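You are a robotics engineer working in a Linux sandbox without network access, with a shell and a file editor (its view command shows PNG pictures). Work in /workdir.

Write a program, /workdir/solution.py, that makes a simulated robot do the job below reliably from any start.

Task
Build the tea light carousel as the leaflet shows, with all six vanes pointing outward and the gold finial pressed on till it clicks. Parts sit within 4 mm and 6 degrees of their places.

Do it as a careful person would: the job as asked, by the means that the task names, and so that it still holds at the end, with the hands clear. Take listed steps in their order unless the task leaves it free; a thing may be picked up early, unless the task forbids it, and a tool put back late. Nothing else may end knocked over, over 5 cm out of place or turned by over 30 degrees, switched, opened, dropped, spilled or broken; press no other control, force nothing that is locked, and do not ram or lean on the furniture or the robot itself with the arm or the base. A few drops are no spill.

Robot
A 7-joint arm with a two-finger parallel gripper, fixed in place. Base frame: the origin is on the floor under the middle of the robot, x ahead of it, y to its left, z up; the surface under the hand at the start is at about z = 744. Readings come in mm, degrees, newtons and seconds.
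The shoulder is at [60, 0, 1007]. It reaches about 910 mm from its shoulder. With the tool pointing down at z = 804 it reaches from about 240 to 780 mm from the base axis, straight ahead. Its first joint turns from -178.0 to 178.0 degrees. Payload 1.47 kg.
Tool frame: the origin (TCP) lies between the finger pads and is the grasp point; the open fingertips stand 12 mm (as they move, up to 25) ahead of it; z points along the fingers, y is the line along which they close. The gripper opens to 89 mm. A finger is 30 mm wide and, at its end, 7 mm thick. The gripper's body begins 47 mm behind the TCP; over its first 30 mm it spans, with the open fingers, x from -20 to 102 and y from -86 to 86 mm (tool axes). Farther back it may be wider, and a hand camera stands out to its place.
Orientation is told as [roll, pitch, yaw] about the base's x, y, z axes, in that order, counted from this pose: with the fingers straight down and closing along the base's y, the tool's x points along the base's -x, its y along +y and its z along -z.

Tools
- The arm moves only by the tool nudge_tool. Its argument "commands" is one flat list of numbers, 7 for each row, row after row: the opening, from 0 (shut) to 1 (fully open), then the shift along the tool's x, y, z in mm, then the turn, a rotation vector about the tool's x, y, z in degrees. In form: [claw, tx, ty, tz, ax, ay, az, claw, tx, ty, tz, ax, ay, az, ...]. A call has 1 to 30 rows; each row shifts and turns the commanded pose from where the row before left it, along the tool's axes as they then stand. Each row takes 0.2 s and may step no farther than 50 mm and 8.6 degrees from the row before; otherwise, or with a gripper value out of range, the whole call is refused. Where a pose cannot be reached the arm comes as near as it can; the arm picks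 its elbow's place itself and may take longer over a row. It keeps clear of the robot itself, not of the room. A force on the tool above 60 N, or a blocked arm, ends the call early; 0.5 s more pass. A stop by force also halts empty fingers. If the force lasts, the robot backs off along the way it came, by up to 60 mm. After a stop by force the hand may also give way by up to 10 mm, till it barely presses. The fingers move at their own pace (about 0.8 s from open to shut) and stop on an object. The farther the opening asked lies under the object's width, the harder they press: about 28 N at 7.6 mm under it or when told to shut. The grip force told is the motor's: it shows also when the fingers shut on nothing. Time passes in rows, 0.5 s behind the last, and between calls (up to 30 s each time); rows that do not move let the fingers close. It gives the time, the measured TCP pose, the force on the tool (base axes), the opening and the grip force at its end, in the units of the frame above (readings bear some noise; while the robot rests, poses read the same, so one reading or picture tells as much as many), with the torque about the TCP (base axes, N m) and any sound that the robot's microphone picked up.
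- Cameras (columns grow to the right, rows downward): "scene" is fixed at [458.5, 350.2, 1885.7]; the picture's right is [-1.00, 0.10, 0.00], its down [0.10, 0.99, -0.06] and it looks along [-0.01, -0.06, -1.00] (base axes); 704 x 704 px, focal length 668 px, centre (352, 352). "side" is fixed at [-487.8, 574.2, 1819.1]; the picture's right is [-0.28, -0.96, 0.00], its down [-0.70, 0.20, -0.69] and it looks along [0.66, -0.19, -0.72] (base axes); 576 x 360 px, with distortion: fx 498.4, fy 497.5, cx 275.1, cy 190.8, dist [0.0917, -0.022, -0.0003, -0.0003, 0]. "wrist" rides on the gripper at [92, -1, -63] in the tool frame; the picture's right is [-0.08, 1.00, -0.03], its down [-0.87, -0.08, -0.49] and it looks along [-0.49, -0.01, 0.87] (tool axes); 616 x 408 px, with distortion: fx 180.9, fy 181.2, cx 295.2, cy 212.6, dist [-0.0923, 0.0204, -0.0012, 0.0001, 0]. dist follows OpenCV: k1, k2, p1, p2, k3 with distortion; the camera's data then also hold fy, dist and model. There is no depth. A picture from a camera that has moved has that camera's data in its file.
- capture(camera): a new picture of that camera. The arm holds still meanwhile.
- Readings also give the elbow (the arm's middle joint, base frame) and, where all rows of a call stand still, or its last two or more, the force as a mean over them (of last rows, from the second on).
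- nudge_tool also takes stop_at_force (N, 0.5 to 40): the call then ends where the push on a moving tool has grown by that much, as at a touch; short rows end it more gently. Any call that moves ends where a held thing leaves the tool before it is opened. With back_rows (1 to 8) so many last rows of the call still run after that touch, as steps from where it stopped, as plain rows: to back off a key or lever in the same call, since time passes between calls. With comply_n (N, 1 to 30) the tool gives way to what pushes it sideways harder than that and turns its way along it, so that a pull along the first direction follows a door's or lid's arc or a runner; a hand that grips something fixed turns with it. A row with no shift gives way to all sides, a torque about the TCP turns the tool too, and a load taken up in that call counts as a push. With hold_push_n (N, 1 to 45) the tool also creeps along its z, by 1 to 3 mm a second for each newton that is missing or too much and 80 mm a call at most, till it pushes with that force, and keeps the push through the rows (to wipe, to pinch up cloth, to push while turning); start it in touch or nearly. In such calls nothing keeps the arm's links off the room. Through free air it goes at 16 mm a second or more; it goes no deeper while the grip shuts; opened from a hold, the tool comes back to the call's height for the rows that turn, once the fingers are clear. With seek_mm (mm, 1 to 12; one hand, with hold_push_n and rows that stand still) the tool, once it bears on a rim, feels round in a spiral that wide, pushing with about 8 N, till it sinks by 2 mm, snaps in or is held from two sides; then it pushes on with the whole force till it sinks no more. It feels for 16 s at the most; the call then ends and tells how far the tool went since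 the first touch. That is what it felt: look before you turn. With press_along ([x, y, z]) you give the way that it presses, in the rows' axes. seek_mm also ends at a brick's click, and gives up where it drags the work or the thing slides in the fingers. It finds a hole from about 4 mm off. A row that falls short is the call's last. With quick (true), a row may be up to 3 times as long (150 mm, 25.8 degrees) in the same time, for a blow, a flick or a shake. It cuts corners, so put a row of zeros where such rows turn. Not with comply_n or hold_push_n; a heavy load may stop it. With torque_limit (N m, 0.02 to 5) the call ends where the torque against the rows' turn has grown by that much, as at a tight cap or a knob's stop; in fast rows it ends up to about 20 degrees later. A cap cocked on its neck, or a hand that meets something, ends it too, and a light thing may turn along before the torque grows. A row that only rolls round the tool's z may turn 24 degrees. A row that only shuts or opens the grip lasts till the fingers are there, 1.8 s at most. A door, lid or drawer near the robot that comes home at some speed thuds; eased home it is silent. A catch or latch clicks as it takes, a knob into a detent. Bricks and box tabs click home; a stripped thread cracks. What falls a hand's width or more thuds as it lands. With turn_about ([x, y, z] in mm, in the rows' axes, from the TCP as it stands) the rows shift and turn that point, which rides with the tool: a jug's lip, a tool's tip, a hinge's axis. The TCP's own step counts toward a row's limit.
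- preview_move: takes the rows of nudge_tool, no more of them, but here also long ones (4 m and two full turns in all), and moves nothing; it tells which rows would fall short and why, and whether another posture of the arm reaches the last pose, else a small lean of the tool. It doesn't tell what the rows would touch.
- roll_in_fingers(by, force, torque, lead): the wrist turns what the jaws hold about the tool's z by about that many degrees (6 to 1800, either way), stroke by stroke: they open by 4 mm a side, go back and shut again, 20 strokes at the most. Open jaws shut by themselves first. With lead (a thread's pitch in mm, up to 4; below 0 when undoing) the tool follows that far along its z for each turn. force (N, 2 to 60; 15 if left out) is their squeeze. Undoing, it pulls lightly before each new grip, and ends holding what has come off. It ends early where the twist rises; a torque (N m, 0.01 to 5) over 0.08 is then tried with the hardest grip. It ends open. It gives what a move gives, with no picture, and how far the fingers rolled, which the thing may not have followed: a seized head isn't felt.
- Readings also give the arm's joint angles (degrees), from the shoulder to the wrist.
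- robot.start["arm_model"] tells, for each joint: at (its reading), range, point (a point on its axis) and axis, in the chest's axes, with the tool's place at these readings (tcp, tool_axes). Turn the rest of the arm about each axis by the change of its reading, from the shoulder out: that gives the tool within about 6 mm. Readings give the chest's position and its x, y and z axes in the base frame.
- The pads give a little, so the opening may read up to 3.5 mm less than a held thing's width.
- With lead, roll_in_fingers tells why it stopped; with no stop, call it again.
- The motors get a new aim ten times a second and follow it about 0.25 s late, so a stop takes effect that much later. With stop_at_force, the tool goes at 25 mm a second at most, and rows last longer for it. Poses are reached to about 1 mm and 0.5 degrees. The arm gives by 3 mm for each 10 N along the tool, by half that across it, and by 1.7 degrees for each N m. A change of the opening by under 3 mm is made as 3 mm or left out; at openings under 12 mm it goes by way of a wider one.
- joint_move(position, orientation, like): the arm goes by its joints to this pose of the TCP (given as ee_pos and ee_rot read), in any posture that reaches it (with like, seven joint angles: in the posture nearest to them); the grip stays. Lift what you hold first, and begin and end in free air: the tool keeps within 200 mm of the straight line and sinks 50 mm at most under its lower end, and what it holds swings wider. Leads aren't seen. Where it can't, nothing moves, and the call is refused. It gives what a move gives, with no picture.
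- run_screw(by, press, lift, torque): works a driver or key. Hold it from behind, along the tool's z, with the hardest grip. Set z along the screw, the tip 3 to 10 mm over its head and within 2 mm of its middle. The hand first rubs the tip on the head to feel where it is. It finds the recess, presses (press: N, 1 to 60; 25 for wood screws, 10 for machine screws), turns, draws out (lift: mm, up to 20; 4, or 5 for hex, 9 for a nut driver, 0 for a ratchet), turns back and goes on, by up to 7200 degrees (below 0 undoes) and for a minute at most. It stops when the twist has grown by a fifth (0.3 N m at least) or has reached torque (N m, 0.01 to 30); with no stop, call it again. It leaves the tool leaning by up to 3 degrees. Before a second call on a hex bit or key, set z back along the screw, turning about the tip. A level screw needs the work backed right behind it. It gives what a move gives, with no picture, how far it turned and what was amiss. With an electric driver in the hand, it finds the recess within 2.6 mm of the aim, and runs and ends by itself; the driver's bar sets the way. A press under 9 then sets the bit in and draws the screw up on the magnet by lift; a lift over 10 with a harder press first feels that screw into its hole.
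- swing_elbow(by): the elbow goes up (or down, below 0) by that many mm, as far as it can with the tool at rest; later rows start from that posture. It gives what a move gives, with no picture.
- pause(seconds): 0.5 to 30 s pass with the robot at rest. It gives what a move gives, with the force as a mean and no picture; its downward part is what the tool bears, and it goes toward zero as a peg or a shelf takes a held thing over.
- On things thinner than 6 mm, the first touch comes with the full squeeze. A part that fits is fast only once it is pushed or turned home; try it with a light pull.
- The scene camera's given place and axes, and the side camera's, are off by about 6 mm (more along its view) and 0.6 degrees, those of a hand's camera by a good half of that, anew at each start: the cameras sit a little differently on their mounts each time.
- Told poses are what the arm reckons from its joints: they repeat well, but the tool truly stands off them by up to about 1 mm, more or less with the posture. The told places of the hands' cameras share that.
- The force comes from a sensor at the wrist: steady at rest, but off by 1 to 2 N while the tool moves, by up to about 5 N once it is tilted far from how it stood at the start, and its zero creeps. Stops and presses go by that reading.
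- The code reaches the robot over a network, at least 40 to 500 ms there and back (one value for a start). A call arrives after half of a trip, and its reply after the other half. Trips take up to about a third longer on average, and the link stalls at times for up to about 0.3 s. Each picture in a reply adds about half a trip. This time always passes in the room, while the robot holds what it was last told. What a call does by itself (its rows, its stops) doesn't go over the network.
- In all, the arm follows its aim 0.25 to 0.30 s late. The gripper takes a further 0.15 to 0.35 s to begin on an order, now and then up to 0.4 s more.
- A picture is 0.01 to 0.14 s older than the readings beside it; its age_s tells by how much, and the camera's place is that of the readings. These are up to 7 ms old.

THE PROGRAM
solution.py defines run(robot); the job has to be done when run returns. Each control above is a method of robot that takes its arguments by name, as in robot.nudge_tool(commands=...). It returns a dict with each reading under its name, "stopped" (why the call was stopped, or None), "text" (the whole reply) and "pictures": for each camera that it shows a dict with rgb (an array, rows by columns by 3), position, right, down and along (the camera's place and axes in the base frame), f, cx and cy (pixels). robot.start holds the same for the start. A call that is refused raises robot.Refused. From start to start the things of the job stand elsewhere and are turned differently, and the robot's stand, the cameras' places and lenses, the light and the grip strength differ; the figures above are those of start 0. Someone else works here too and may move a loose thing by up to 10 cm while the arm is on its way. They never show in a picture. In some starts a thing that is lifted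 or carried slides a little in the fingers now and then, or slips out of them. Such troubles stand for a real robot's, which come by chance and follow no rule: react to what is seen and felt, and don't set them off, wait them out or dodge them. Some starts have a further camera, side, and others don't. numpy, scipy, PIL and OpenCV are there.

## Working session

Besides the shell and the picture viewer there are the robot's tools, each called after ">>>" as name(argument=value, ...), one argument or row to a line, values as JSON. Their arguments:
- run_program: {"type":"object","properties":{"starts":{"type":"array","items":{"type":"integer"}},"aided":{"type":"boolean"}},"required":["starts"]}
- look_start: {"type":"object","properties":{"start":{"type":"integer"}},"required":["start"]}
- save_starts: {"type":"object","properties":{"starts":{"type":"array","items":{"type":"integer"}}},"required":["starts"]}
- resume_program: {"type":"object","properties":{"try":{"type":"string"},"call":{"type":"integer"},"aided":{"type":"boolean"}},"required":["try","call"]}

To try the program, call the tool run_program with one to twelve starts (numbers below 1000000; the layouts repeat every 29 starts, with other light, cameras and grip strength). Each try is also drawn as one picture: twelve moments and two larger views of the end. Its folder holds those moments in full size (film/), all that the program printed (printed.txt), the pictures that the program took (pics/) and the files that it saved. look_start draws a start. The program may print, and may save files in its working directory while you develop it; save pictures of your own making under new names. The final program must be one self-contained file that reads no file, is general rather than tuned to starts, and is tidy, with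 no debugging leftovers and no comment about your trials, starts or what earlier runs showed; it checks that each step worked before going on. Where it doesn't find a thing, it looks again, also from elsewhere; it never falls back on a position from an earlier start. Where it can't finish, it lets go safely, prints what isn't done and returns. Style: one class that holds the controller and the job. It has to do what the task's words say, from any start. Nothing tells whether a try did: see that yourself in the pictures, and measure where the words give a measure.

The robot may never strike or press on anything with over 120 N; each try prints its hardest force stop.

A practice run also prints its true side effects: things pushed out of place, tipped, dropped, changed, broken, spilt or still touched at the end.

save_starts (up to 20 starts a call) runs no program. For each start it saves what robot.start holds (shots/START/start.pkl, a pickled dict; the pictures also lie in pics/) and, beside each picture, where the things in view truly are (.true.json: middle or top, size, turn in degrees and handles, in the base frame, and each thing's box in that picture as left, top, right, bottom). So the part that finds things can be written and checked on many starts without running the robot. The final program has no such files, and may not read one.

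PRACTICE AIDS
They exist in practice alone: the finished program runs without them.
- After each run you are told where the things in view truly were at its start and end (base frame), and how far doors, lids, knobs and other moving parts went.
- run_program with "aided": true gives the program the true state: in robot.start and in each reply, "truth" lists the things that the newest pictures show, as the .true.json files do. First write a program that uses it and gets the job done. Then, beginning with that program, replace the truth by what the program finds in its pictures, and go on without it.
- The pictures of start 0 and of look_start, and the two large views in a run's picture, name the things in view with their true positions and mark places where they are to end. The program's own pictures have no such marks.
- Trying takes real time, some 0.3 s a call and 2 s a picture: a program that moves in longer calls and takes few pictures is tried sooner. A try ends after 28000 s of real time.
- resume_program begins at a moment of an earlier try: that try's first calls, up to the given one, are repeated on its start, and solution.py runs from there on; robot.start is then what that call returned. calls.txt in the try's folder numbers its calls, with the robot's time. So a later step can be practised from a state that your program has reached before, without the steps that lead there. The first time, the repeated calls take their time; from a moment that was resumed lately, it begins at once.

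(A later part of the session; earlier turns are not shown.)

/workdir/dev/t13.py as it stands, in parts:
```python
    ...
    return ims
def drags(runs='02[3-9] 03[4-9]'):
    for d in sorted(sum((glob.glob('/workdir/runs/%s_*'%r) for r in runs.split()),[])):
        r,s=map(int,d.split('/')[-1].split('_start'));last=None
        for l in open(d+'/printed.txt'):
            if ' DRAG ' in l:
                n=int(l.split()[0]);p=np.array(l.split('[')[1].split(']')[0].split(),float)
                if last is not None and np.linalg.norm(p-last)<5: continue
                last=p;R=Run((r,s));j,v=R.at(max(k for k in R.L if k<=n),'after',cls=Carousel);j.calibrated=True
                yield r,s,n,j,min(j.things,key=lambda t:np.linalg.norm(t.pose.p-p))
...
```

```bash
cd /workdir; cat dev/head.py; cat dev/job1.py
```

```text
"""Builds the tea light carousel: tea lights, spindle, turntable, trees, hub, finial and vanes.

The scene camera finds the things by their colours. The wrist camera then lays a model's edges on each part
before it is picked, while it is held and after it is let go. Parts are lowered into their seats by feel.
"""
import copy
import re
from collections import Counter, namedtuple
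from contextlib import suppress
from functools import cached_property, lru_cache, partial
from itertools import islice, product

import cv2
import numpy as np
from scipy.optimize import least_squares
from scipy.spatial import ConvexHull, cKDTree
from scipy.spatial.transform import Rotation

UP = np.array([0.0, 0.0, 1.0])
FINGERS_DOWN = np.diag([-1.0, 1.0, -1.0])
FULL_OPENING = 88.8

# The robot's own mast, which the elbow has to keep away from.
MAST = np.array([-100.0, 165.0])

# The kit's measures in mm for a base of 224 mm, each from its part's own origin.
BASE_TOP, RING_TOP, SOCKET_TOP, RING_ORBIT = 19.7, 24.5, 49.5, 85.0
SPINDLE_FOOT, COLLAR_TOP, SHAFT_TOP, PIN_TOP, BLOCK_TOP = 34.0, 7.0, 141.6, 171.1, 40.0
DISC_TOP, PEG_TOP, PEG_ORBIT = 5.9, 14.6, 35.0
HUB_TOP, HOLE_ORBIT, FINIAL_TOP, BALL_RADIUS = 15.8, 20.0, 44.9, 9.65
STEM_HALF, VANE_PEG = 5.9, 19.4

# Colour classes: mean and spread of log(R/G), log(B/G) and log(G), each taken against the table's.
PAINTS = [
    ("table", (0.00, 0.00, 0.00), (0.06, 0.09, 0.25)),
    ("table", (0.04, -0.03, -0.45), (0.07, 0.11, 0.35)),
    ("green", (-0.47, -0.46, 0.00), (0.17, 0.19, 0.45)),
    ("red", (1.10, 0.18, -0.50), (0.22, 0.16, 0.42)),
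    ("red", (0.72, 0.13, 0.05), (0.11, 0.12, 0.24)),
    ("wood", (0.37, -0.09, 0.55), (0.07, 0.10, 0.25)),
    ("wood", (0.43, -0.24, 0.15), (0.07, 0.11, 0.28)),
    ("brown", (0.50, 0.00, -0.45), (0.10, 0.13, 0.36)),
    ("brown", (0.41, 0.07, 0.00), (0.06, 0.08, 0.22)),
    ("gold", (0.45, -0.85, 0.20), (0.12, 0.35, 0.50)),
    ("white", (0.22, 0.15, 0.75), (0.05, 0.08, 0.28)),
    ("grey", (0.18, 0.15, -0.40), (0.07, 0.10, 0.70)),
]

ROUND = ("base", "turntable", "hub", "spindle", "tea light", "tree", "finial")
DISCS = ("hub", "tea light")
TALL = ("leaflet", "base", "block", "spindle")

# How far a thing may stray in x, y, z (mm) and about them (degrees), on the table or on other things.
SLIDING = (5, 5, 0.05, 0.02, 0.02, 5)
LEANING = (5, 5, 5, 8, 8, 5)

# Openings against a part's width: to let go of it, and the steps in which to shut on a tea light's thin cup.
RELEASE, GENTLY = 5.0, np.array([1.0, -4.0, -7.0])

# Where a part is offered to its seat, in mm toward the camera and across; a new look precedes each group.
SEARCH = ([(0, 0)], [(0, 0), (1.3, 0), (-1.3, 0)], [(0, 1.3), (0, -1.3), (2.6, 0), (-2.6, 0)])

# How often one step is tried.
TRIES = 12

Fit = namedtuple("Fit", "pose support supports covariance")

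# The tool's pose in the part's frame; short is how far above its seat the part has to be let go.
Grasp = namedtuple("Grasp", "pose width opening short cost firm")

# The leaflet's steps in their order: where each part sits on its bearer, and how deep it goes in.
Seat = namedtuple("Seat", "bearer height orbit depth")
STEPS = {
    "tea light": Seat("base", BASE_TOP, RING_ORBIT, RING_TOP - BASE_TOP),
    "spindle": Seat("base", BASE_TOP + SPINDLE_FOOT, 0, SOCKET_TOP - BASE_TOP),
    "turntable": Seat("spindle", COLLAR_TOP, 0, PIN_TOP - COLLAR_TOP),
    "tree": Seat("turntable", DISC_TOP, PEG_ORBIT, PEG_TOP - DISC_TOP),
    "hub": Seat("spindle", SHAFT_TOP, 0, PIN_TOP - SHAFT_TOP),
    "finial": Seat("hub", HUB_TOP, 0, PIN_TOP - SHAFT_TOP - HUB_TOP),
    "vane": Seat("hub", HUB_TOP + STEM_HALF, HOLE_ORBIT, VANE_PEG - STEM_HALF),
}


class Trouble(Exception):
    """A step did not go as planned."""


# A picture that shows nothing of use can also end in an empty mask or a singular fit.
TROUBLES = (Trouble, ValueError, cv2.error)


def unit(v):
    return v / np.maximum(np.linalg.norm(v, axis=-1, keepdims=True), 1e-12)


def best(scored):
    """Of (score, anything) pairs, the one with the highest score."""
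    return max(scored, key=lambda pair: pair[0])


def turn(vector):
    """Rotation matrix of a rotation vector in degrees."""
    return Rotation.from_rotvec(vector, degrees=True).as_matrix()


def turn_of(R):
    return Rotation.from_matrix(R).as_rotvec(degrees=True)


def rx(a):
    return turn([a, 0, 0])


def ry(a):
    return turn([0, a, 0])


def rz(a):
    return turn([0, 0, a])


def toward(azimuth):
    a = np.radians(azimuth)
    return np.stack([np.cos(a), np.sin(a), 0 * a], -1)


def azimuth_of(v):
    return float(np.degrees(np.arctan2(v[1], v[0])))


def wrap(angle, period=360.0):
    return (angle + period / 2) % period - period / 2


def hand(azimuth, lean=0.0):
    """Fingers down with the camera toward the azimuth; a positive lean lowers the camera."""
    return rz(azimuth) @ np.diag([1.0, -1.0, -1.0]) @ ry(-lean)
def above(pose, height):
    """A tool pose drawn back as nearly upward as its pads can slide off a thing."""
    return pose.shifted(height * unit(UP - pose.R[2, 1] * pose.R[:, 1]))


def beside(pose, ahead, across):
    """A tool pose shifted on its level, toward its camera and along the way its fingers close."""
    side = unit(pose.R[:, 1] * [1, 1, 0])
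    return pose.shifted(ahead * np.cross(UP, side) + across * side)


def apart(a, b):
    """Distance and angle between two poses."""
    return np.linalg.norm(a.p - b.p), np.linalg.norm(turn_of(a.R.T @ b.R))


def between(a, b, shift, angle=8.0):
    """Poses on the straight way from a to b, at most so far apart; the last one is b."""
    distance, swing = np.linalg.norm(b.p - a.p), turn_of(a.R.T @ b.R)
    count = int(np.ceil(max(1, distance / shift, np.linalg.norm(swing) / angle)))
    return [Pose(a.p + (b.p - a.p) * k / count, a.R @ turn(swing * k / count)) for k in range(1, count + 1)]


class Carousel:
    """The controller and the job."""

    def __init__(self, robot):
        self.robot, self.arm = robot, Arm(robot.start)
        self.note(robot.start)
        self.aim, self.opening = self.tool, FULL_OPENING
        self.camera = self.tool.inv() @ View(robot.start["pictures"]["wrist"]).pose
        self.mounts = {"wrist": Pose(), "scene": Pose()}
        self.scale, self.level = 0.97, 744.0
        self.kinds = make_kinds(self.scale)
        self.things, self.table = [], None
        self.held = self.in_hand = self.grasp = self.hold = None
        self.calibrated = self.clicked = self.upright = False
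        self.mirages, self.failures, self.chance = [], 0, np.random.default_rng(0)

    # ---- Moving ----

    def note(self, reply):
        R = Rotation.from_euler("xyz", reply["ee_rot"], degrees=True).as_matrix() @ FINGERS_DOWN
        self.reply, self.tool = reply, Pose(reply["ee_pos"], R)
        self.joints, self.width = np.array(reply["joint angles"], float), reply["gripper_width"]
        if re.search(r"heard:.*(snap|click)", reply["text"]):
            self.clicked |= any(finial.bearer or finial is self.held for finial in self.all("finial"))

    def follow(self, path, **options):
        """Takes the tool through poses, a row for each. Tells whether it got to the last."""
        for first in range(0, len(path), 30):
            rows = []
            for pose in path[first:first + 30]:
                step = self.aim.inv() @ pose
                rows += [np.clip(self.opening / FULL_OPENING, 0, 1), *step.p, *turn_of(step.R)]
                self.aim = pose
            try:
                self.note(self.robot.nudge_tool(commands=[float(v) for v in rows], **options))
            except self.robot.Refused as refusal:
                self.aim = self.tool
                raise Trouble(f"a move was refused ({refusal})") from refusal
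            distance, angle = apart(self.aim, self.tool)
            if self.reply["stopped"] or distance > 6 or angle > 3:
                self.aim = self.tool
                return False
        return True

    def rest(self, rows=2):
        self.follow([self.aim] * rows)

    def glide(self, *waypoints, pace=45.0, exactly=True):
        """Moves through free air and comes to rest."""
        if all(max(apart(self.aim, waypoint)) < 0.05 for waypoint in waypoints):
            return
        path = [self.aim]
        for waypoint in waypoints:
            path += between(path[-1], waypoint, pace)
        arrived, stopped = self.follow(path[1:] + path[-1:] * 2), self.reply["stopped"]
        self.check_hold()
        if stopped or exactly and not arrived:
            raise Trouble(f"the arm did not get through ({stopped or 'out of reach'})")
        self.aim = self.aim.twisted(0.4 * np.r_[self.tool.p - self.aim.p, turn_of(self.tool.R @ self.aim.R.T)])

    def feel(self, *legs, force=4.0):
        """Moves along (pose, mm per row) legs until the tool touches. Tells whether the way was free."""
        path = [self.aim]
        for pose, pace in legs:
            path += between(path[-1], pose, pace)
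        free = self.follow(path[1:], stop_at_force=force)
        self.check_hold()
        return free

    def set_fingers(self, opening):
        self.opening = opening
        self.rest(1)

    def check_hold(self):
        """Notices when the held part is gone. The grip also slackens briefly in a slide, so a doubt is read again."""
        for _ in range(3):
            if not self.held or self.reply["grip_force"] > 0.9 and self.width > 0.4 * self.grasp.width:
                return
            self.rest(3)
        lost, self.held = self.held, None
        self.things.remove(lost)
        raise Trouble(f"the {lost.name} left the fingers")

    def route(self, goal):
        """Three clear legs to a goal: up, across as low as can be, and down. From a tight spot it steps aside first."""
        (posture,), (awkward,) = self.arm.solve(goal.p, goal.R)

        def no_worse(leg):
            gap = self.least_gap(*leg[0])
            return self.is_clear(leg, min(gap - 0.5, 0.4 * gap, 5))

        for aside in (0 * UP, *(50 * toward(np.arange(0, 360, 45)))) if np.isfinite(awkward) else ():
            step = [(self.aim, self.joints), *self.straight(self.aim, self.aim.shifted(aside))]
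            for height in (0, 110, 150, 190, 230, 270, 310, 370, 440, 510) if no_worse(step) else ():
                up, down = self.rise(*step[-1], height), self.rise(goal, posture, height)
                across = self.sweep(up[-1][1], down[-1][1])
                if self.is_clear(across, 20) and no_worse(up) and no_worse(down):
                    return up, across, down
        raise Trouble("no clear way was found")

    def travel(self, goal):
        """Goes to a pose by a clear way. A load is carried gently, in rows."""
        up, across, down = self.route(goal)
        lead, rows = [pose for pose, _ in up], across[2::2]
        length = int(np.ceil(len(rows) / np.ceil(len(rows) / 15)))
        for first in range(0, len(rows), length):
            leg = rows[first:first + length]
            by_joints = length > 4 and not self.held
            self.glide(*lead, *[pose for pose, _ in leg if not by_joints], exactly=False)
            if not self.take_posture(*leg[-1]):
                self.glide(*[pose for pose, _ in (leg if by_joints else leg[-1:])])
            lead = []
        self.glide(*[pose for pose, _ in down[-2:0:-1]], goal)

    def straight(self, start, end):
        """Tool poses and postures on a short straight way near the tool; none if it leaves the reach."""
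        way = between(start, end, 12)
        postures, awkward = self.arm.solve([pose.p for pose in way], [pose.R for pose in way], self.joints)
        return list(zip(way, postures)) if np.isfinite(awkward[len(way) // 2:]).all() else []

    def take_posture(self, pose, posture):
        """Goes to a pose by the joints, unless the arm is there in about that posture. Tells whether it is there."""
        elbows = self.arm.forward([self.joints, posture])[0][:, 3]
        alike = np.linalg.norm(elbows[1] - elbows[0]) < 50 and np.abs(self.joints - posture)[3:].max() < 20
        if not (alike and max(apart(self.tool, pose)) < 4) and self.is_clear(self.sweep(self.joints, posture), 10):
            orientation = Rotation.from_matrix(pose.R @ FINGERS_DOWN).as_euler("xyz", degrees=True)
            with suppress(self.robot.Refused):
                self.note(self.robot.joint_move(position=pose.p.tolist(), orientation=orientation.tolist(), like=posture.tolist()))
                self.aim = pose if max(apart(self.tool, pose)) < 4 and not self.reply["stopped"] else self.tool
                self.check_hold()
                if self.reply["stopped"]:
                    raise Trouble(f"the arm did not get through ({self.reply['stopped']})")
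        return max(apart(self.tool, pose)) < 6

    def sweep(self, start, end):
        """An odd number of tool poses and postures while all joints turn evenly."""
        tips = self.arm.forward(np.linspace(start, end, 9))
        shift = np.linalg.norm(np.diff(tips[0][:, -1], axis=0), axis=1).max()
        angle = np.linalg.norm(turn_of(tips[2][1:] @ tips[2][:-1].transpose(0, 2, 1)), axis=1).max()
        postures = np.linspace(start, end, 2 * int(8 * max(shift / 42, angle / 7.5)) + 3)
        points, _, axes = self.arm.forward(postures)
        return [(Pose(p, R), q) for p, R, q in zip(points[:, -1], axes, postures)]

    def rise(self, pose, posture, height):
        """Tool poses and postures on the way up to a height over the table, drawn in where the reach ends."""
        lift = max(0, self.level + height - pose.p[2])
        tops = [pose.raised(by) for by in np.linspace(0, lift, 1 + int(np.ceil(lift / 40)))]
        postures = self.arm.solve([top.p for top in tops], [top.R for top in tops], posture)[0]
        points, _, axes = self.arm.forward(postures)
        return list(zip([pose] + [Pose(p, R) for p, R in zip(points[1:, -1], axes[1:])], postures))

    # ---- Room ----

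    def all(self, name):
        return [thing for thing in self.things if thing.name == name]

    def loose(self, name):
        return [thing for thing in self.all(name) if thing.bearer is None]

    def the(self, name):
        if not self.all(name):
            raise Trouble(f"the {name} was not found")
        return self.all(name)[0]

    @lru_cache(maxsize=None)
    def hand_points(self, opening):
        """Points on the gripper and its camera, each with a margin."""
        housing = self.camera([0, 0, -15])
        surface = skin(gripper_shape(opening).solids)
        bracket = np.linspace([30, 0, -125], housing, 9)
        margins = np.clip((tip_ahead(opening) - 20 - surface[:, 2]) / 15, 0, 2.5)
        return np.vstack([surface, bracket, housing]), np.r_[margins, np.full(9, 11), 25]

    def gaps(self, tool, posture, opening, ignore=None, laden=False):
        """How near the robot comes to the table and to each thing, up to 25 mm."""
        points, margins = self.hand_points(round(opening))
        centres, radii = self.arm.balls(posture)
        points, margins = np.vstack([tool(points), centres]), np.r_[margins, radii]
        if laden and self.held:
            load = (tool @ self.in_hand)(self.held.kind.shape.edges[::5, 0])
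            points, margins = np.vstack([points, load]), np.r_[margins, np.zeros(len(load))]
        heights = points[:, 2] - margins - self.level
        points, margins = points[heights < 290], margins[heights < 290]
        return np.array([min(heights.min(), 25)] + [thing.distance(points, margins, 25) for thing in self.things
                                                    if thing is not ignore and thing is not self.held])

    def least_gap(self, tool, posture):
        return self.gaps(tool, posture, max(self.width, self.opening), laden=True).min()

    def is_clear(self, leg, least):
        return all(self.least_gap(pose, posture) >= least for pose, posture in leg)

    def choose(self, options, ignore=None, lift=65.0, least=1.0, further=None):
        """The cost and index of the best of some (tool pose, opening, cost) options, by posture and free room.

        After failures the choice is varied."""
        count = len(options)
        poses = [pose for pose, _, _ in options]
        poses += [above(pose, lift) for pose in poses]
        postures, awkward = self.arm.solve([pose.p for pose in poses], [pose.R for pose in poses])
        bounds = np.maximum(awkward[:count], awkward[count:]) + [cost for _, _, cost in options]
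        bounds += max(self.failures - 1, 0) * 2 * self.chance.random(count)
        keep, scored = 40 if further else 1, []
        for index in np.argsort(bounds):
            if not np.isfinite(bounds[index]) or len(scored) >= keep and bounds[index] >= scored[keep - 1][0]:
                break
            gaps = self.gaps(poses[index], postures[index], options[index][1], ignore)
            if gaps.min() >= least and lift:
                gaps = np.minimum(gaps, self.gaps(poses[count + index], postures[count + index], options[index][1], ignore))
            if gaps.min() >= least:
                scored = sorted(scored + [(bounds[index] + (8 / gaps - 8 / 25).sum(), index)])
        if further:
            totals = ((cost + further(index), index) for cost, index in scored)
            scored = sorted(islice((total for total in totals if np.isfinite(total[0])), 25))
        return scored[0] if scored else (np.inf, None)
```

```bash
cd /workdir; cat dev/tl.py; cat dev/dbg.py; cat dev/q
```

```text
import sys,pickle,json
sys.path.insert(0,'/workdir/dev')
from mont import mont
import mk
open('/tmp/prod.py','w').write(mk.prod());exec(compile(mk.prod(),'/tmp/prod.py','exec'))
np.set_printoptions(suppress=True,precision=2,linewidth=200)
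def rect(v,o,a,b,ra,rb,k=4,grid=10,gain=1):
    A,Bb=np.meshgrid(np.arange(ra[0],ra[1],1/k),np.arange(rb[1],rb[0],-1/k))
    px=v.project(o+A[...,None]*a+Bb[...,None]*b).astype(np.float32)
    im=cv2.remap(v.rgb,px[...,0],px[...,1],cv2.INTER_CUBIC)
    im=(255*(np.clip(im,0,255)/255)**gain).astype(np.uint8)[:,:,::-1].copy()
    for x in range(int(np.ceil(ra[0]/grid))*grid,ra[1],grid):
        for y in range(int(np.ceil(rb[0]/grid))*grid,rb[1],grid):
            cv2.circle(im,(int((x-ra[0])*k),int((rb[1]-y)*k)),1,(255,255,0) if x and y else (255,0,255),-1)
    st=grid*int(np.ceil(35/(grid*k)))
    for x in range(int(np.ceil(ra[0]/st))*st,ra[1],st): cv2.putText(im,str(x),(int((x-ra[0])*k)-8,im.shape[0]-3),0,0.35,(0,255,255))
    for y in range(int(np.ceil(rb[0]/st))*st,rb[1],st): cv2.putText(im,str(y),(0,int((rb[1]-y)*k)+4),0,0.35,(0,255,255))
    return im
def V(d): return View(list(d['pictures'].values())[0])
import glob
exec(open('/workdir/dev/dbg.py').read())
class Run:
    def __init__(s,n):
        s.d=sorted(glob.glob('/workdir/runs/%03d_start%s'%(n if isinstance(n,tuple) else (n,'*'))))[-1];s.L={}
        with open(s.d+'/log.pkl','rb') as f:
            try:
                while 1: e=pickle.load(f);s.L[e['n']]=e
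            except EOFError: pass
        s.start=pickle.load(open(s.d+'/start.pkl','rb'));s.n=0
        s.files=[f for f in sorted(glob.glob(s.d+'/pics/*.png'),key=lambda f:int(f.split('/')[-1].split('_')[0]))][-len(s.L):]
    def at(s,n,when='before',cls=None):
        e=s.L[n];j=(cls or Dbg)(s);j.restore(e[when]);s.n=n
        f=f"{s.d}/pics/{n:03d}_{e['cam']}.png"
        if not os.path.exists(f) or np.abs(np.array(json.load(open(f[:-3]+'json'))['position'])-e['pic']['position']).max()>0.11: f=s.files[list(s.L).index(n)]
        v=View(dict(e['pic'],rgb=cv2.imread(f)[:,:,::-1]));told=v.pose
        v=v.moved(v.pose@U(e['before']['mounts'][e['cam']]));v.told=told;v.robot=[(gripper_shape(round(j.width)),j.tool)]
        return j,v
def overlay(v,items,c,half,size=460,gain=0.8):
    k=size/(2*half);c=np.array(c,float);M=np.array([[k,0,size/2-k*c[0]],[0,k,size/2-k*c[1]]])
    im=cv2.warpAffine(v.rgb,M,(size,size),flags=cv2.INTER_CUBIC);im=(255*(np.clip(im,0,255)/255)**gain).astype(np.uint8)[:,:,::-1].copy()
    for i,(sh,p) in enumerate(items):
        for q in (v.project(p(sh.edges[sh.seen_edges(p,v,items[:i]+items[i+1:]),0]))@M[:,:2].T+M[:,2]).round().astype(int):
            if (q>=0).all() and (q<size-1).all(): im[q[1],q[0]:q[0]+2]=(255,255,0)
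    return im
def show(r,ns,size=400,cols=4,when='after',what=None,mm=None):
    R=Run(r);ims=[]
    for n in ns:
        j,v=R.at(n,when);items=[(t.kind.shape,j.tool@j.in_hand if t is j.held else t.pose) for t in j.things]+v.robot
        T=[t for t in j.things if t.name==what] if what else j.things
        if R.L[n]['cam']=='scene' and not what: c,half=v.size/2,v.size[0]/2
        else:
            pt=(j.tool@j.in_hand).p if j.held and not what else min(T,key=lambda t:np.linalg.norm(t.middle-j.tool([0,0,50]))).middle
            c,half=v.project(pt),min((mm or 55)*v.pixels_per_mm(pt),300)
        im=overlay(v,items,c,half,size);cv2.putText(im,str(n),(3,14),0,0.5,(0,255,255));ims.append(im)
    cv2.imwrite('/workdir/v/a.png',mont(ims,min(cols,len(ims))))
COL=dict(table=(40,70,40),green=(0,255,0),red=(0,0,255),wood=(255,128,0),brown=(128,0,128),gold=(0,255,255),white=(255,255,255),grey=(90,90,90))
def lab(v): return np.array(list(COL.values()),np.uint8)[np.dstack([v.paints[k] for k in COL]).argmax(2)]
def built(j,upto,tt=0,hb=0,skip=None):
    base=j.the('base');out=azimuth_of(base.pose.p-j.arm.shoulder)
    for name in STEPS:
        for slot in j.free_slots(name):
            if name==upto and (skip is None or slot==skip): continue
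            p=j.seat_pose(name,slot)
            if name in('turntable','hub'): p=Pose(p.p,rz(out+(tt if name=='turntable' else hb)))
            t=Thing(j.kinds[name],p);t.bearer,t.slot=j.the(STEPS[name].bearer),slot;j.things.append(t)
        if name==upto: break
def many(specs,size=400,cols=4):
    """specs: (run,start,n,what,mm[,when])"""
    ims=[]
    for r,st,n,what,mm,*w in specs:
        show((r,st),[n],size,what=what,mm=mm,when=w[0] if w else 'after');ims.append(cv2.imread('/workdir/v/a.png'))
    cv2.imwrite('/workdir/v/a.png',mont(ims,min(cols,len(ims))))
def near(specs,size=380,cols=4):
    """specs: (run,start,n,name,mm[,when]): the thing of that name nearest the fingers"""
    ims=[]
    for r,s,n,name,mm,*w in specs:
        R=Run((r,s));j,v=R.at(n,w[0] if w else 'after');tool=U(R.L[n]['before']['tool']);v.robot=[(gripper_shape(round(R.L[n]['before']['width'])),tool)]
        if j.held: j.held.move_to(tool@j.in_hand)
        t=min(j.all(name),key=lambda t:np.linalg.norm(t.middle-tool([0,0,60]))) if name else None;pt=t.middle if t else tool([0,0,40])
        im=overlay(v,[(x.kind.shape,x.pose) for x in j.things]+v.robot,v.project(pt),min(mm*v.pixels_per_mm(pt),300),size);cv2.putText(im,f'{s} {n}',(3,14),0,0.5,(0,255,255));ims.append(im)
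    cv2.imwrite('/workdir/v/a.png',mont(ims,min(cols,len(ims))))
import pickle, time, os, traceback
np.set_printoptions(suppress=True, precision=2, linewidth=200)
TROUBLES = (Trouble,); UPTO = None; TRIES = 8; SKIP = (); DROPS = {}; NEAR = (40, 160); CHANCE = {}; LATE = 0.2; FLIP = {}; FUSE = {}
def P(p): return None if p is None else (p.p, p.R)
def U(p): return None if p is None else Pose(*p)
class Counting:
    def __init__(s, r): s.r, s.n, s.start, s.Refused = r, 0, r.start, r.Refused; s.fuse = None; s.width = 0
    def __getattr__(s, name):
        def f(**k):
            cut = False
            if name == 'nudge_tool' and s.fuse is not None:
                rows = np.reshape(k['commands'], (-1, 7)); mv = np.cumsum(np.abs(rows[:, 1:]).max(1) > 0.01)
                if mv[-1] > s.fuse:
                    i = int(np.argmax(mv > s.fuse)); rows = np.vstack([rows[:i + 2], rows[[0] * 6] * [1, 0, 0, 0, 0, 0, 0]]); rows[i:i + 4, 0] = min(1, (s.width + 9) / 88.8)
                    rows = rows[:30]; k = dict(commands=rows.ravel().tolist()); s.fuse = None; cut = True
                else: s.fuse -= mv[-1]
            try:
                d = getattr(s.r, name)(**k); s.width = d.get('gripper_width', s.width)
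                if cut: d['stopped'] = 'SIMDROP z %.0f' % (d['ee_pos'][2] - 744)
            except s.Refused as e: print('  REFUSED', s.n, name, str(e)[:200]); raise
            s.n += 1
            if name == 'joint_move' and np.abs(np.array(k['position']) - d['ee_pos']).max() > 3: print('  JM', s.n, np.array(k['position']), np.array(k['orientation']), np.array(k['like']), d['text'][:400].replace('\n', ' | '))
            if name == 'capture': s.pic = d['pictures'][k['camera']]
            else:
                snd = [l for l in d['text'].split('\n') if 'sound' in l or 'heard' in l or 'click' in l]
                if d['stopped'] or snd: print('  !', s.n, (d['stopped'] or '').replace('the force on the tool changed by as much as was asked', 'touch').split('; the commanded')[0], snd, d['ft_force'])
            return d
        return f
class Dbg(Carousel):
    log = []
    def report(s, *a): print(s.robot.n, '%.0fs' % s.reply['time'], *[round(float(x), 3 if abs(x - 0.96) < 0.05 else 2) if isinstance(x, float) else x for x in a])
    def state(s):
        T = s.things
        return dict(scale=s.scale, level=s.level, table=s.table, mounts={k: P(v) for k, v in s.mounts.items()}, camera=P(s.camera), aim=P(s.aim), opening=s.opening,
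            things=[(t.name, P(t.pose), t.seen_close, T.index(t.bearer) if t.bearer else None, t.slot) for t in T], in_hand=P(s.in_hand), held=T.index(s.held) if s.held else None,
            grasp=s.grasp and (P(s.grasp[0]), *s.grasp[1:]), tool=P(s.tool), width=s.width, joints=s.joints)
    def restore(s, d):
        s.scale, s.level, s.table, s.opening = d['scale'], d['level'], d['table'], d['opening']
        s.mounts = {k: U(v) for k, v in d['mounts'].items()}; s.camera, s.aim, s.in_hand = U(d['camera']), U(d['aim']), U(d['in_hand'])
        s.kinds = make_kinds(s.scale); s.things = [Thing(s.kinds[n], U(p)) for n, p, *_ in d['things']]
        for t, (_, _, c, b, sl) in zip(s.things, d['things']):
            t.seen_close, t.slot = c, sl
            if b is not None: t.bearer = s.things[b]; t.bearer.riders.append(t)
        s.held = None if d['held'] is None else s.things[d['held']]
        s.grasp = d['grasp'] and Grasp(U(d['grasp'][0]), *d['grasp'][1:])
        s.tool, s.width, s.joints = U(d['tool']), d['width'], d['joints']
    pending = None
    def flush(s):
        if s.pending:
            s.pending['after'] = s.state()
            with open('log.pkl', 'ab') as f: pickle.dump(s.pending, f)
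        s.pending = None
    def look(s, camera='wrist'):
        s.flush(); v = super().look(camera)
        s.pending = dict(n=s.robot.n, cam=camera, pic={k: x for k, x in s.robot.pic.items() if k != 'rgb'}, before=s.state(), by=traceback.extract_stack()[-2].name)
        return v
    def follow(s, path, **o):
        s.flush()
        if s.drop and s.held:
            d = [np.hypot(*((p @ s.in_hand)(s.held.kind.shape.middle) - s.the('base').pose.p)[:2]) for p in path]
            if min(d) < s.drop:
                k = int(np.argmax(np.array(d) < s.drop)); s.drop = 0; super().follow(path[:k + 1]); was = s.opening
                s.opening = s.width + 8; super().follow([s.aim]); s.opening = was; super().follow([s.aim]); s.report('SIMDROP', d[k], s.aim.p[2] - s.level)
                return False
        return super().follow(path, **o)
    drop = 0; placed = Counter()
    def place(s):
        s.placed[s.held.name] += 1
        if s.placed[s.held.name] in DROPS.get(s.held.name, ()): s.drop = np.random.default_rng(int(s.level * 100) + s.robot.n).uniform(*NEAR)
        return super().place()
    rng = None
    def pick(s, t, *a):
        s.rng = s.rng or np.random.default_rng(int(s.level * 1e4)); s.arm_drop = t is not s.flip and s.rng.random() < CHANCE.get(t.name, CHANCE.get('', 0)) / (1 + 4 * s.failures)
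        return super().pick(t, *a)
    arm_drop = False
    def let_go(s, *a): s.robot.fuse = None; return super().let_go(*a)
    def insert(s, *a): s.robot.fuse = None; return super().insert(*a)
    def recover(s): s.robot.fuse = None; s.arm_drop = False; return super().recover()
    def turn_bearer(s, *a): s.report('TURN', *a); return super().turn_bearer(*a)
    def lookouts(s, *a):
        if s.drop: s.drop = 1e3
        return super().lookouts(*a)
    def feel(s, *l, **o):
        r = super().feel(*l, **o); s.report('  feel', r, 'off', s.tool.p - l[-1][0].p, 'F', s.reply['ft_force']); return r
    def set_fingers(s, o):
        super().set_fingers(o); s.report('  fingers', float(o), s.width, s.reply['grip_force'], 'F', s.reply['ft_force'])
    def travel(s, goal):
        super().travel(goal); q = s.arm.solve(goal.p, goal.R)[0][0]
        if np.abs(s.joints - q)[3:].max() > 25: s.report('  travel', s.joints.round(), 'planned', q.round())
    def free_slots(s, name): return [] if name in SKIP else super().free_slots(name)
    def recognise(s, t, v, **k):
        p = t.pose; r = super().recognise(t, v, **k)
        if not k or not r: s.report('  recognise', t.name, k, r, float(s.score), t.pose.p.round(), t.pose.p - p.p, float(t.pose.R[2, 2]))
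        return r
    def look_at_hold(s):
        p, h = s.in_hand, s.hold; s.gain = ()
        if s.arm_drop: s.arm_drop = False; s.robot.fuse = int(s.rng.uniform(30, 55) if s.rng.random() < LATE else s.rng.uniform(*FUSE.get(s.held.name, (3, 30))))
        try: return super().look_at_hold()
        finally:
            r = bool(h) and s.hold is not h
            if r or apart(p, s.in_hand)[0] > 0.5 or apart(p, s.in_hand)[1] > 1 or s.gain and s.gain[1] < 0.45: s.report('  inhand', r, s.in_hand.p - p.p, turn_of(s.in_hand.R @ p.R.T), *s.gain)
    def measure_bearer(s, b, *a, **k):
        p = b.pose
        try: return super().measure_bearer(b, *a, **k)
        finally: s.report('  bearer', b.pose.p - p.p, turn_of(b.pose.R @ p.R.T), 'tilt', b.pose.R[:2, 2] * 57.3, s.gain)
    def plan_picking(s, t, *a, **k):
        t0 = time.process_time(); c, g = (np.inf, None) if t is s.flip and a[0] else super().plan_picking(t, *a, **k)
        R = g and (t.pose @ g.pose).R
        s.report('  plan', *a, float(c), *(('az %.0f' % azimuth_of(R[:, 0]), 'z', R[:, 2], 'gc %.1f' % g.cost) if g else ()), 'cpu %.1f' % (time.process_time() - t0)); return c, g
    def calibrate(s):
        super().calibrate(); s.report('calibrated', s.scale, s.level, s.the('base').pose.p, azimuth_of(s.the('base').pose.R[:, 0]), *[np.r_[m.p, turn_of(m.R)] for m in s.mounts.values()])
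    def sight_base(s, *a):
        r = super().sight_base(*a); s.report('  sight', r.support, r.pose.p, turn_of(r.pose.R)); return r
    def build_in(s, name):
        s.report('=====', name)
        if name == UPTO: raise SystemExit
        return super().build_in(name)
    def push_clear(s, t): s.report('DRAG', t.pose.p); return super().push_clear(t)
    def put_down(s):
        s.report('PUTDOWN'); t = s.held; side = t is s.flip and int(s.level * 1000) % 3 == 0
        if side: s.ways_to_put_down = lambda k: Carousel.ways_to_put_down(k)[-1:]
        try: super().put_down()
        except Trouble as e: print('   pd:', e); raise
        if t is s.flip:
            s.flip = None; s.report('FLIPPED', side); s.__dict__.pop('ways_to_put_down', None); s.things.remove(t); raise Trouble('test')
    flip = None
    def approach(s, t, *a):
        if FLIP.pop(t.name, 0): s.flip = t
        return super().approach(t, *a)
    def which_way_up(s, k, p, v):
        r = super().which_way_up(k, p, v)
        if s.flip: r = r @ resting(2 * k.shape.middle[2], 180)
        elif apart(r, p)[1] > 90: s.report('OTHERWAY', k.name, float(r.R[2, 2]))
        return r
    def count_as_built(s, t):
        r = super().count_as_built(t); by = traceback.extract_stack()[-2].name
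        if r != (by == 'check_seat'): s.report('ADOPT', by, r)
        return r
    def survey(s, *a):
        super().survey(*a); s.report('survey', {k.name: k.count - len(s.all(k.name)) for k in s.kinds.values() if k.count != len(s.all(k.name))})
def run(robot):
    pickle.dump(dict(robot.start), open('start.pkl', 'wb')); j = Dbg(Counting(robot)); t0 = time.time()
    try: j.run()
    except (Exception, SystemExit): traceback.print_exc(limit=-3, file=__import__('sys').stdout)
    j.flush(); print('END', j.next_step() and j.next_step()[0], 'cpu', round(time.process_time()), 'real', round(time.time() - t0)); print(' \n' * 1500)
#!/usr/bin/env python3
# short digest of runs: q [run numbers]
import sys,glob,re
ds=sorted(glob.glob('/workdir/runs/%s*'%(sys.argv[1] if sys.argv[1:] else sorted(glob.glob('/workdir/runs/*'))[-1].split('/')[-1][:3])))
for d in ds:
    print('##',d.split('/')[-1]);part=''
    for l in open(d+'/printed.txt'):
        l=re.sub(r' +',' ',l.rstrip());l=re.sub(r'^(\d+) \d+s',r'\1',l);w=l.split()
        if not w: continue
        nums=[float(x) for x in re.findall(r'-?\d+\.?\d*',l)];k=w[1] if len(w)>1 and w[0].isdigit() else w[0]
        if k=='=====': part=w[2][:4];continue
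        if k=='!' and 'touch []' in l: continue
        if k=='sight' and nums[1]>0.55 or k=='fingers' and 'F' in l or k=='survey' and '{}' in l: continue
        if k=='plan' and w[2]=='True': continue
        if k=='recognise' and 'True' in l and nums[1]>0.6 and abs(nums[5])+abs(nums[6])<16: continue
        if k=='feel' and ('True' in l or abs(nums[3])<3.5): continue
        if k=='inhand' and 'False' in l and max(map(abs,nums[1:7]))<2 and (len(nums)<8 or nums[-1]>0.4): continue
        if k=='inhand' and max(map(abs,nums[1:4]))<1.2 and max(map(abs,nums[4:7]))<5 and (len(nums)<8 or nums[-1]>0.35): continue
        if k=='REFUSED' and 'no way' in l or k=='feel' and part=='fini' and nums[3]<9: continue
        if k=='calibrated': l=l[:45]
        if k=='bearer' and max(map(abs,nums[1:7]))<2.5 and max(nums[9:])>0.5: continue
        if k=='seat' and nums[1]>0.5 and max(map(abs,nums[2:5]))<1.8 and max(map(abs,nums[5:8]))<3.3: continue
        if k=='plan' or k=='calibrated' or k=='!' and 'snap' in l or 'left the fingers' in l: continue
        if k=='seat' and nums[1]>0.4 and max(map(abs,nums[2:5]))<2.2 and max(map(abs,nums[5:8]))<5.5: continue
        if k=='bearer' and max(map(abs,nums[1:7]))<4 and max(nums[9:])>0.5: continue
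        if k=='inhand' and 'True' in l and nums[-1]>0.45: continue
        if k=='feel' and -9<nums[3]<-5: continue
        if k=='recognise' and 'reach' in l: continue
        if k=='!' and 'SIMDROP' in l: print(part,w[1],'DROP',l.split('z ')[1].split()[0],end='; ');continue
        if k=='PUTDOWN': print(part,w[0],'PD',end='; ');continue
        print(part,re.sub(r'stopped in row \d+: the held thing ','',l)[:150])
```

```bash
cd /workdir; sed -i "s/^def drags(/Carousel.restore=Dbg.restore;Carousel.report=lambda *a:None\ndef drags(/" dev/t13.py; time dev/x "
exec(open('dev/t13.py').read())
ims=[]
for r,s,n,j,t in drags():
    print(r,s,n,t.name,'built',sum(1 for x in j.all(t.name) if x.bearer),'up %.2f'%t.pose.R[2,2],'reach %.0f'%np.hypot(*(t.middle-j.arm.shoulder)[:2]),'z %.0f'%(t.middle[2]-j.level),*why(j,t))
    im=topview(j,t);cv2.putText(im,f'{r} {s} {n}',(3,14),0,0.5,(0,255,0));ims.append(im)
cv2.imwrite('v/a.png',mont(ims,6))
"
```

```text
23 14 280 vane built 3 up -0.68 reach 531 z 10 63/310 {'table': 53, 'base+finial*+hub*+spindle*+vane*': 10} -27.7
23 14 291 vane built 3 up -0.68 reach 519 z 10 34/310 {'table': 24, 'base': 4, 'base+finial*+hub*+spindle*+vane*': 2, 'base+vane*': 2} -7.3
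23 15 258 vane built 3 up 0.17 reach 443 z 11 90/312 {'table': 80, 'base+finial*+hub*+spindle*+vane*': 10} -36.2
23 15 293 vane built 3 up 0.87 reach 451 z 25 246/312 {'hub*+vane*': 90, 'finial*+hub*+spindle*+vane*': 71, 'base+finial*+hub*+spindle*+vane*': 35, 'table': 35} -4.9
23 18 323 vane built 3 up 0.86 reach 682 z 7 61/305 {'table': 39, 'vane*': 16, 'finial*+hub*+spindle*+vane*': 6} -4.1
23 9 316 vane built 4 up 0.91 reach 540 z 14 244/305 {'base': 76, 'table': 74, 'base+vane*': 57, 'base+finial*+hub*+spindle*+vane*': 19} -7.3
23 9 327 vane built 4 up 0.17 reach 535 z 11 37/305 {'table': 29, 'base+finial*+hub*+spindle*+vane*': 6, 'base+finial*+hub*+vane*': 2} -15.6
23 9 359 vane built 4 up 0.88 reach 541 z 16 240/305 {'table': 91, 'base': 60, 'base+vane*': 59, 'base+finial*+hub*+spindle*+vane*': 23} -7.0
24 31 588 tree built 3 up 0.70 reach 492 z 45 606/864 {'base+spindle*+tree*+turntable*': 493, 'table': 46, 'spindle*+tree*+turntable*': 33, 'base+leaflet+spindle*+tree*+turntable*': 13} -21.0
24 31 606 tree built 3 up 1.00 reach 495 z 91 857/864 {'spindle*+tree*+turntable*': 315, 'spindle*+turntable*': 234, 'spindle*+tree*': 209, 'tree*': 44} 0.7
24 39 550 vane built 0 up 0.75 reach 502 z 7 43/305 {'table': 43} -99.0
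26 41 213 spindle built 0 up -0.04 reach 378 z 29 727/1344 {'table': 407, 'base+tea light*': 259, 'base': 34, 'tea light*': 27} 0.2
26 41 225 spindle built 0 up -0.04 reach 384 z 29 662/1344 {'table': 344, 'base+tea light*': 255, 'tea light*': 34, 'base': 29} 0.8
27 61 513 vane built 4 up 0.86 reach 749 z 7 0/326 {} -99.0
34 45 535 vane built 5 up 0.86 reach 778 z 7 18/314 {'table': 18} -99.0
34 45 550 vane built 5 up 0.86 reach 781 z 7 30/314 {'table': 30} -99.0
34 48 557 vane built 4 up 0.75 reach 776 z 7 34/310 {'table': 34} -99.0
35 74 556 vane built 5 up 0.86 reach 772 z 7 20/310 {'table': 20} -99.0
35 74 572 vane built 5 up 0.86 reach 770 z 7 31/310 {'table': 29, 'vane*': 2} -12.9
35 76 530 vane built 4 up 0.86 reach 687 z 7 61/305 {'table': 39, 'vane*': 16, 'finial*+hub*+spindle*+vane*': 6} -2.2
35 76 546 vane built 4 up 0.86 reach 665 z 7 64/305 {'table': 42, 'vane*': 16, 'finial*+hub*+spindle*+vane*': 4, 'finial*+hub*+vane*': 2} -2.2
35 76 560 vane built 4 up 0.86 reach 671 z 7 61/305 {'table': 39, 'vane*': 16, 'finial*+hub*+spindle*+vane*': 6} -1.9
35 77 537 vane built 4 up 0.86 reach 769 z 7 50/314 {'table': 42, 'vane*': 5, 'leaflet+vane*': 3} -10.2
35 88 602 vane built 4 up 0.99 reach 710 z 13 100/334 {'rack+vane*': 48, 'rack': 48, 'table': 4} -0.5
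35 88 619 vane built 4 up 0.86 reach 673 z 7 156/334 {'rack': 82, 'rack+vane*': 66, 'table': 6, 'hub*+rack+vane*': 2} -5.6
35 88 635 vane built 4 up 0.86 reach 639 z 7 164/334 {'rack+vane*': 90, 'rack': 60, 'hub*+rack+vane*': 8, 'table': 6} -7.9
35 88 650 vane built 4 up 0.86 reach 603 z 7 174/334 {'rack+vane*': 100, 'rack': 16, 'hub*+rack+tree*+turntable*+vane*': 16, 'table': 14} -8.8
35 90 514 vane built 4 up 0.86 reach 748 z 7 0/332 {} -99.0
35 91 504 vane built 2 up -0.97 reach 713 z 10 8/348 {'hub*+vane*': 4, 'finial*+hub*+spindle*+vane*': 3, 'table': 1} -50.1
35 91 524 vane built 2 up -0.97 reach 681 z 10 22/348 {'finial*+hub*+spindle*+vane*': 10, 'vane*': 4, 'table': 3, 'finial*+hub*+spindle*+tree*+turntable*+vane*': 3} -25.8
35 91 550 vane built 2 up -0.97 reach 653 z 10 34/348 {'table': 7, 'base+finial*+hub*+spindle*+vane*': 6, 'base+finial*+hub*+vane*': 5, 'base+hub*+vane*': 4} -9.1
35 91 585 vane built 2 up -0.97 reach 623 z 11 36/348 {'base+finial*+hub*+spindle*+tea light*+tree*+turntable*+vane*': 11, 'base+finial*+hub*+spindle*+tree*+turntable*+vane*': 8, 'table': 7, 'base+hub*+turntable*+vane*': 4} -0.5
35 91 624 vane built 2 up -0.97 reach 669 z 11 44/348 {'table': 15, 'base+finial*+hub*+spindle*+tea light*+tree*+turntable*+vane*': 11, 'base+finial*+hub*+tea light*+turntable*+vane*': 7, 'base+tea light*+vane*': 3} -6.4
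real	0m32.526s
user	0m31.482s
sys	0m0.291s
```

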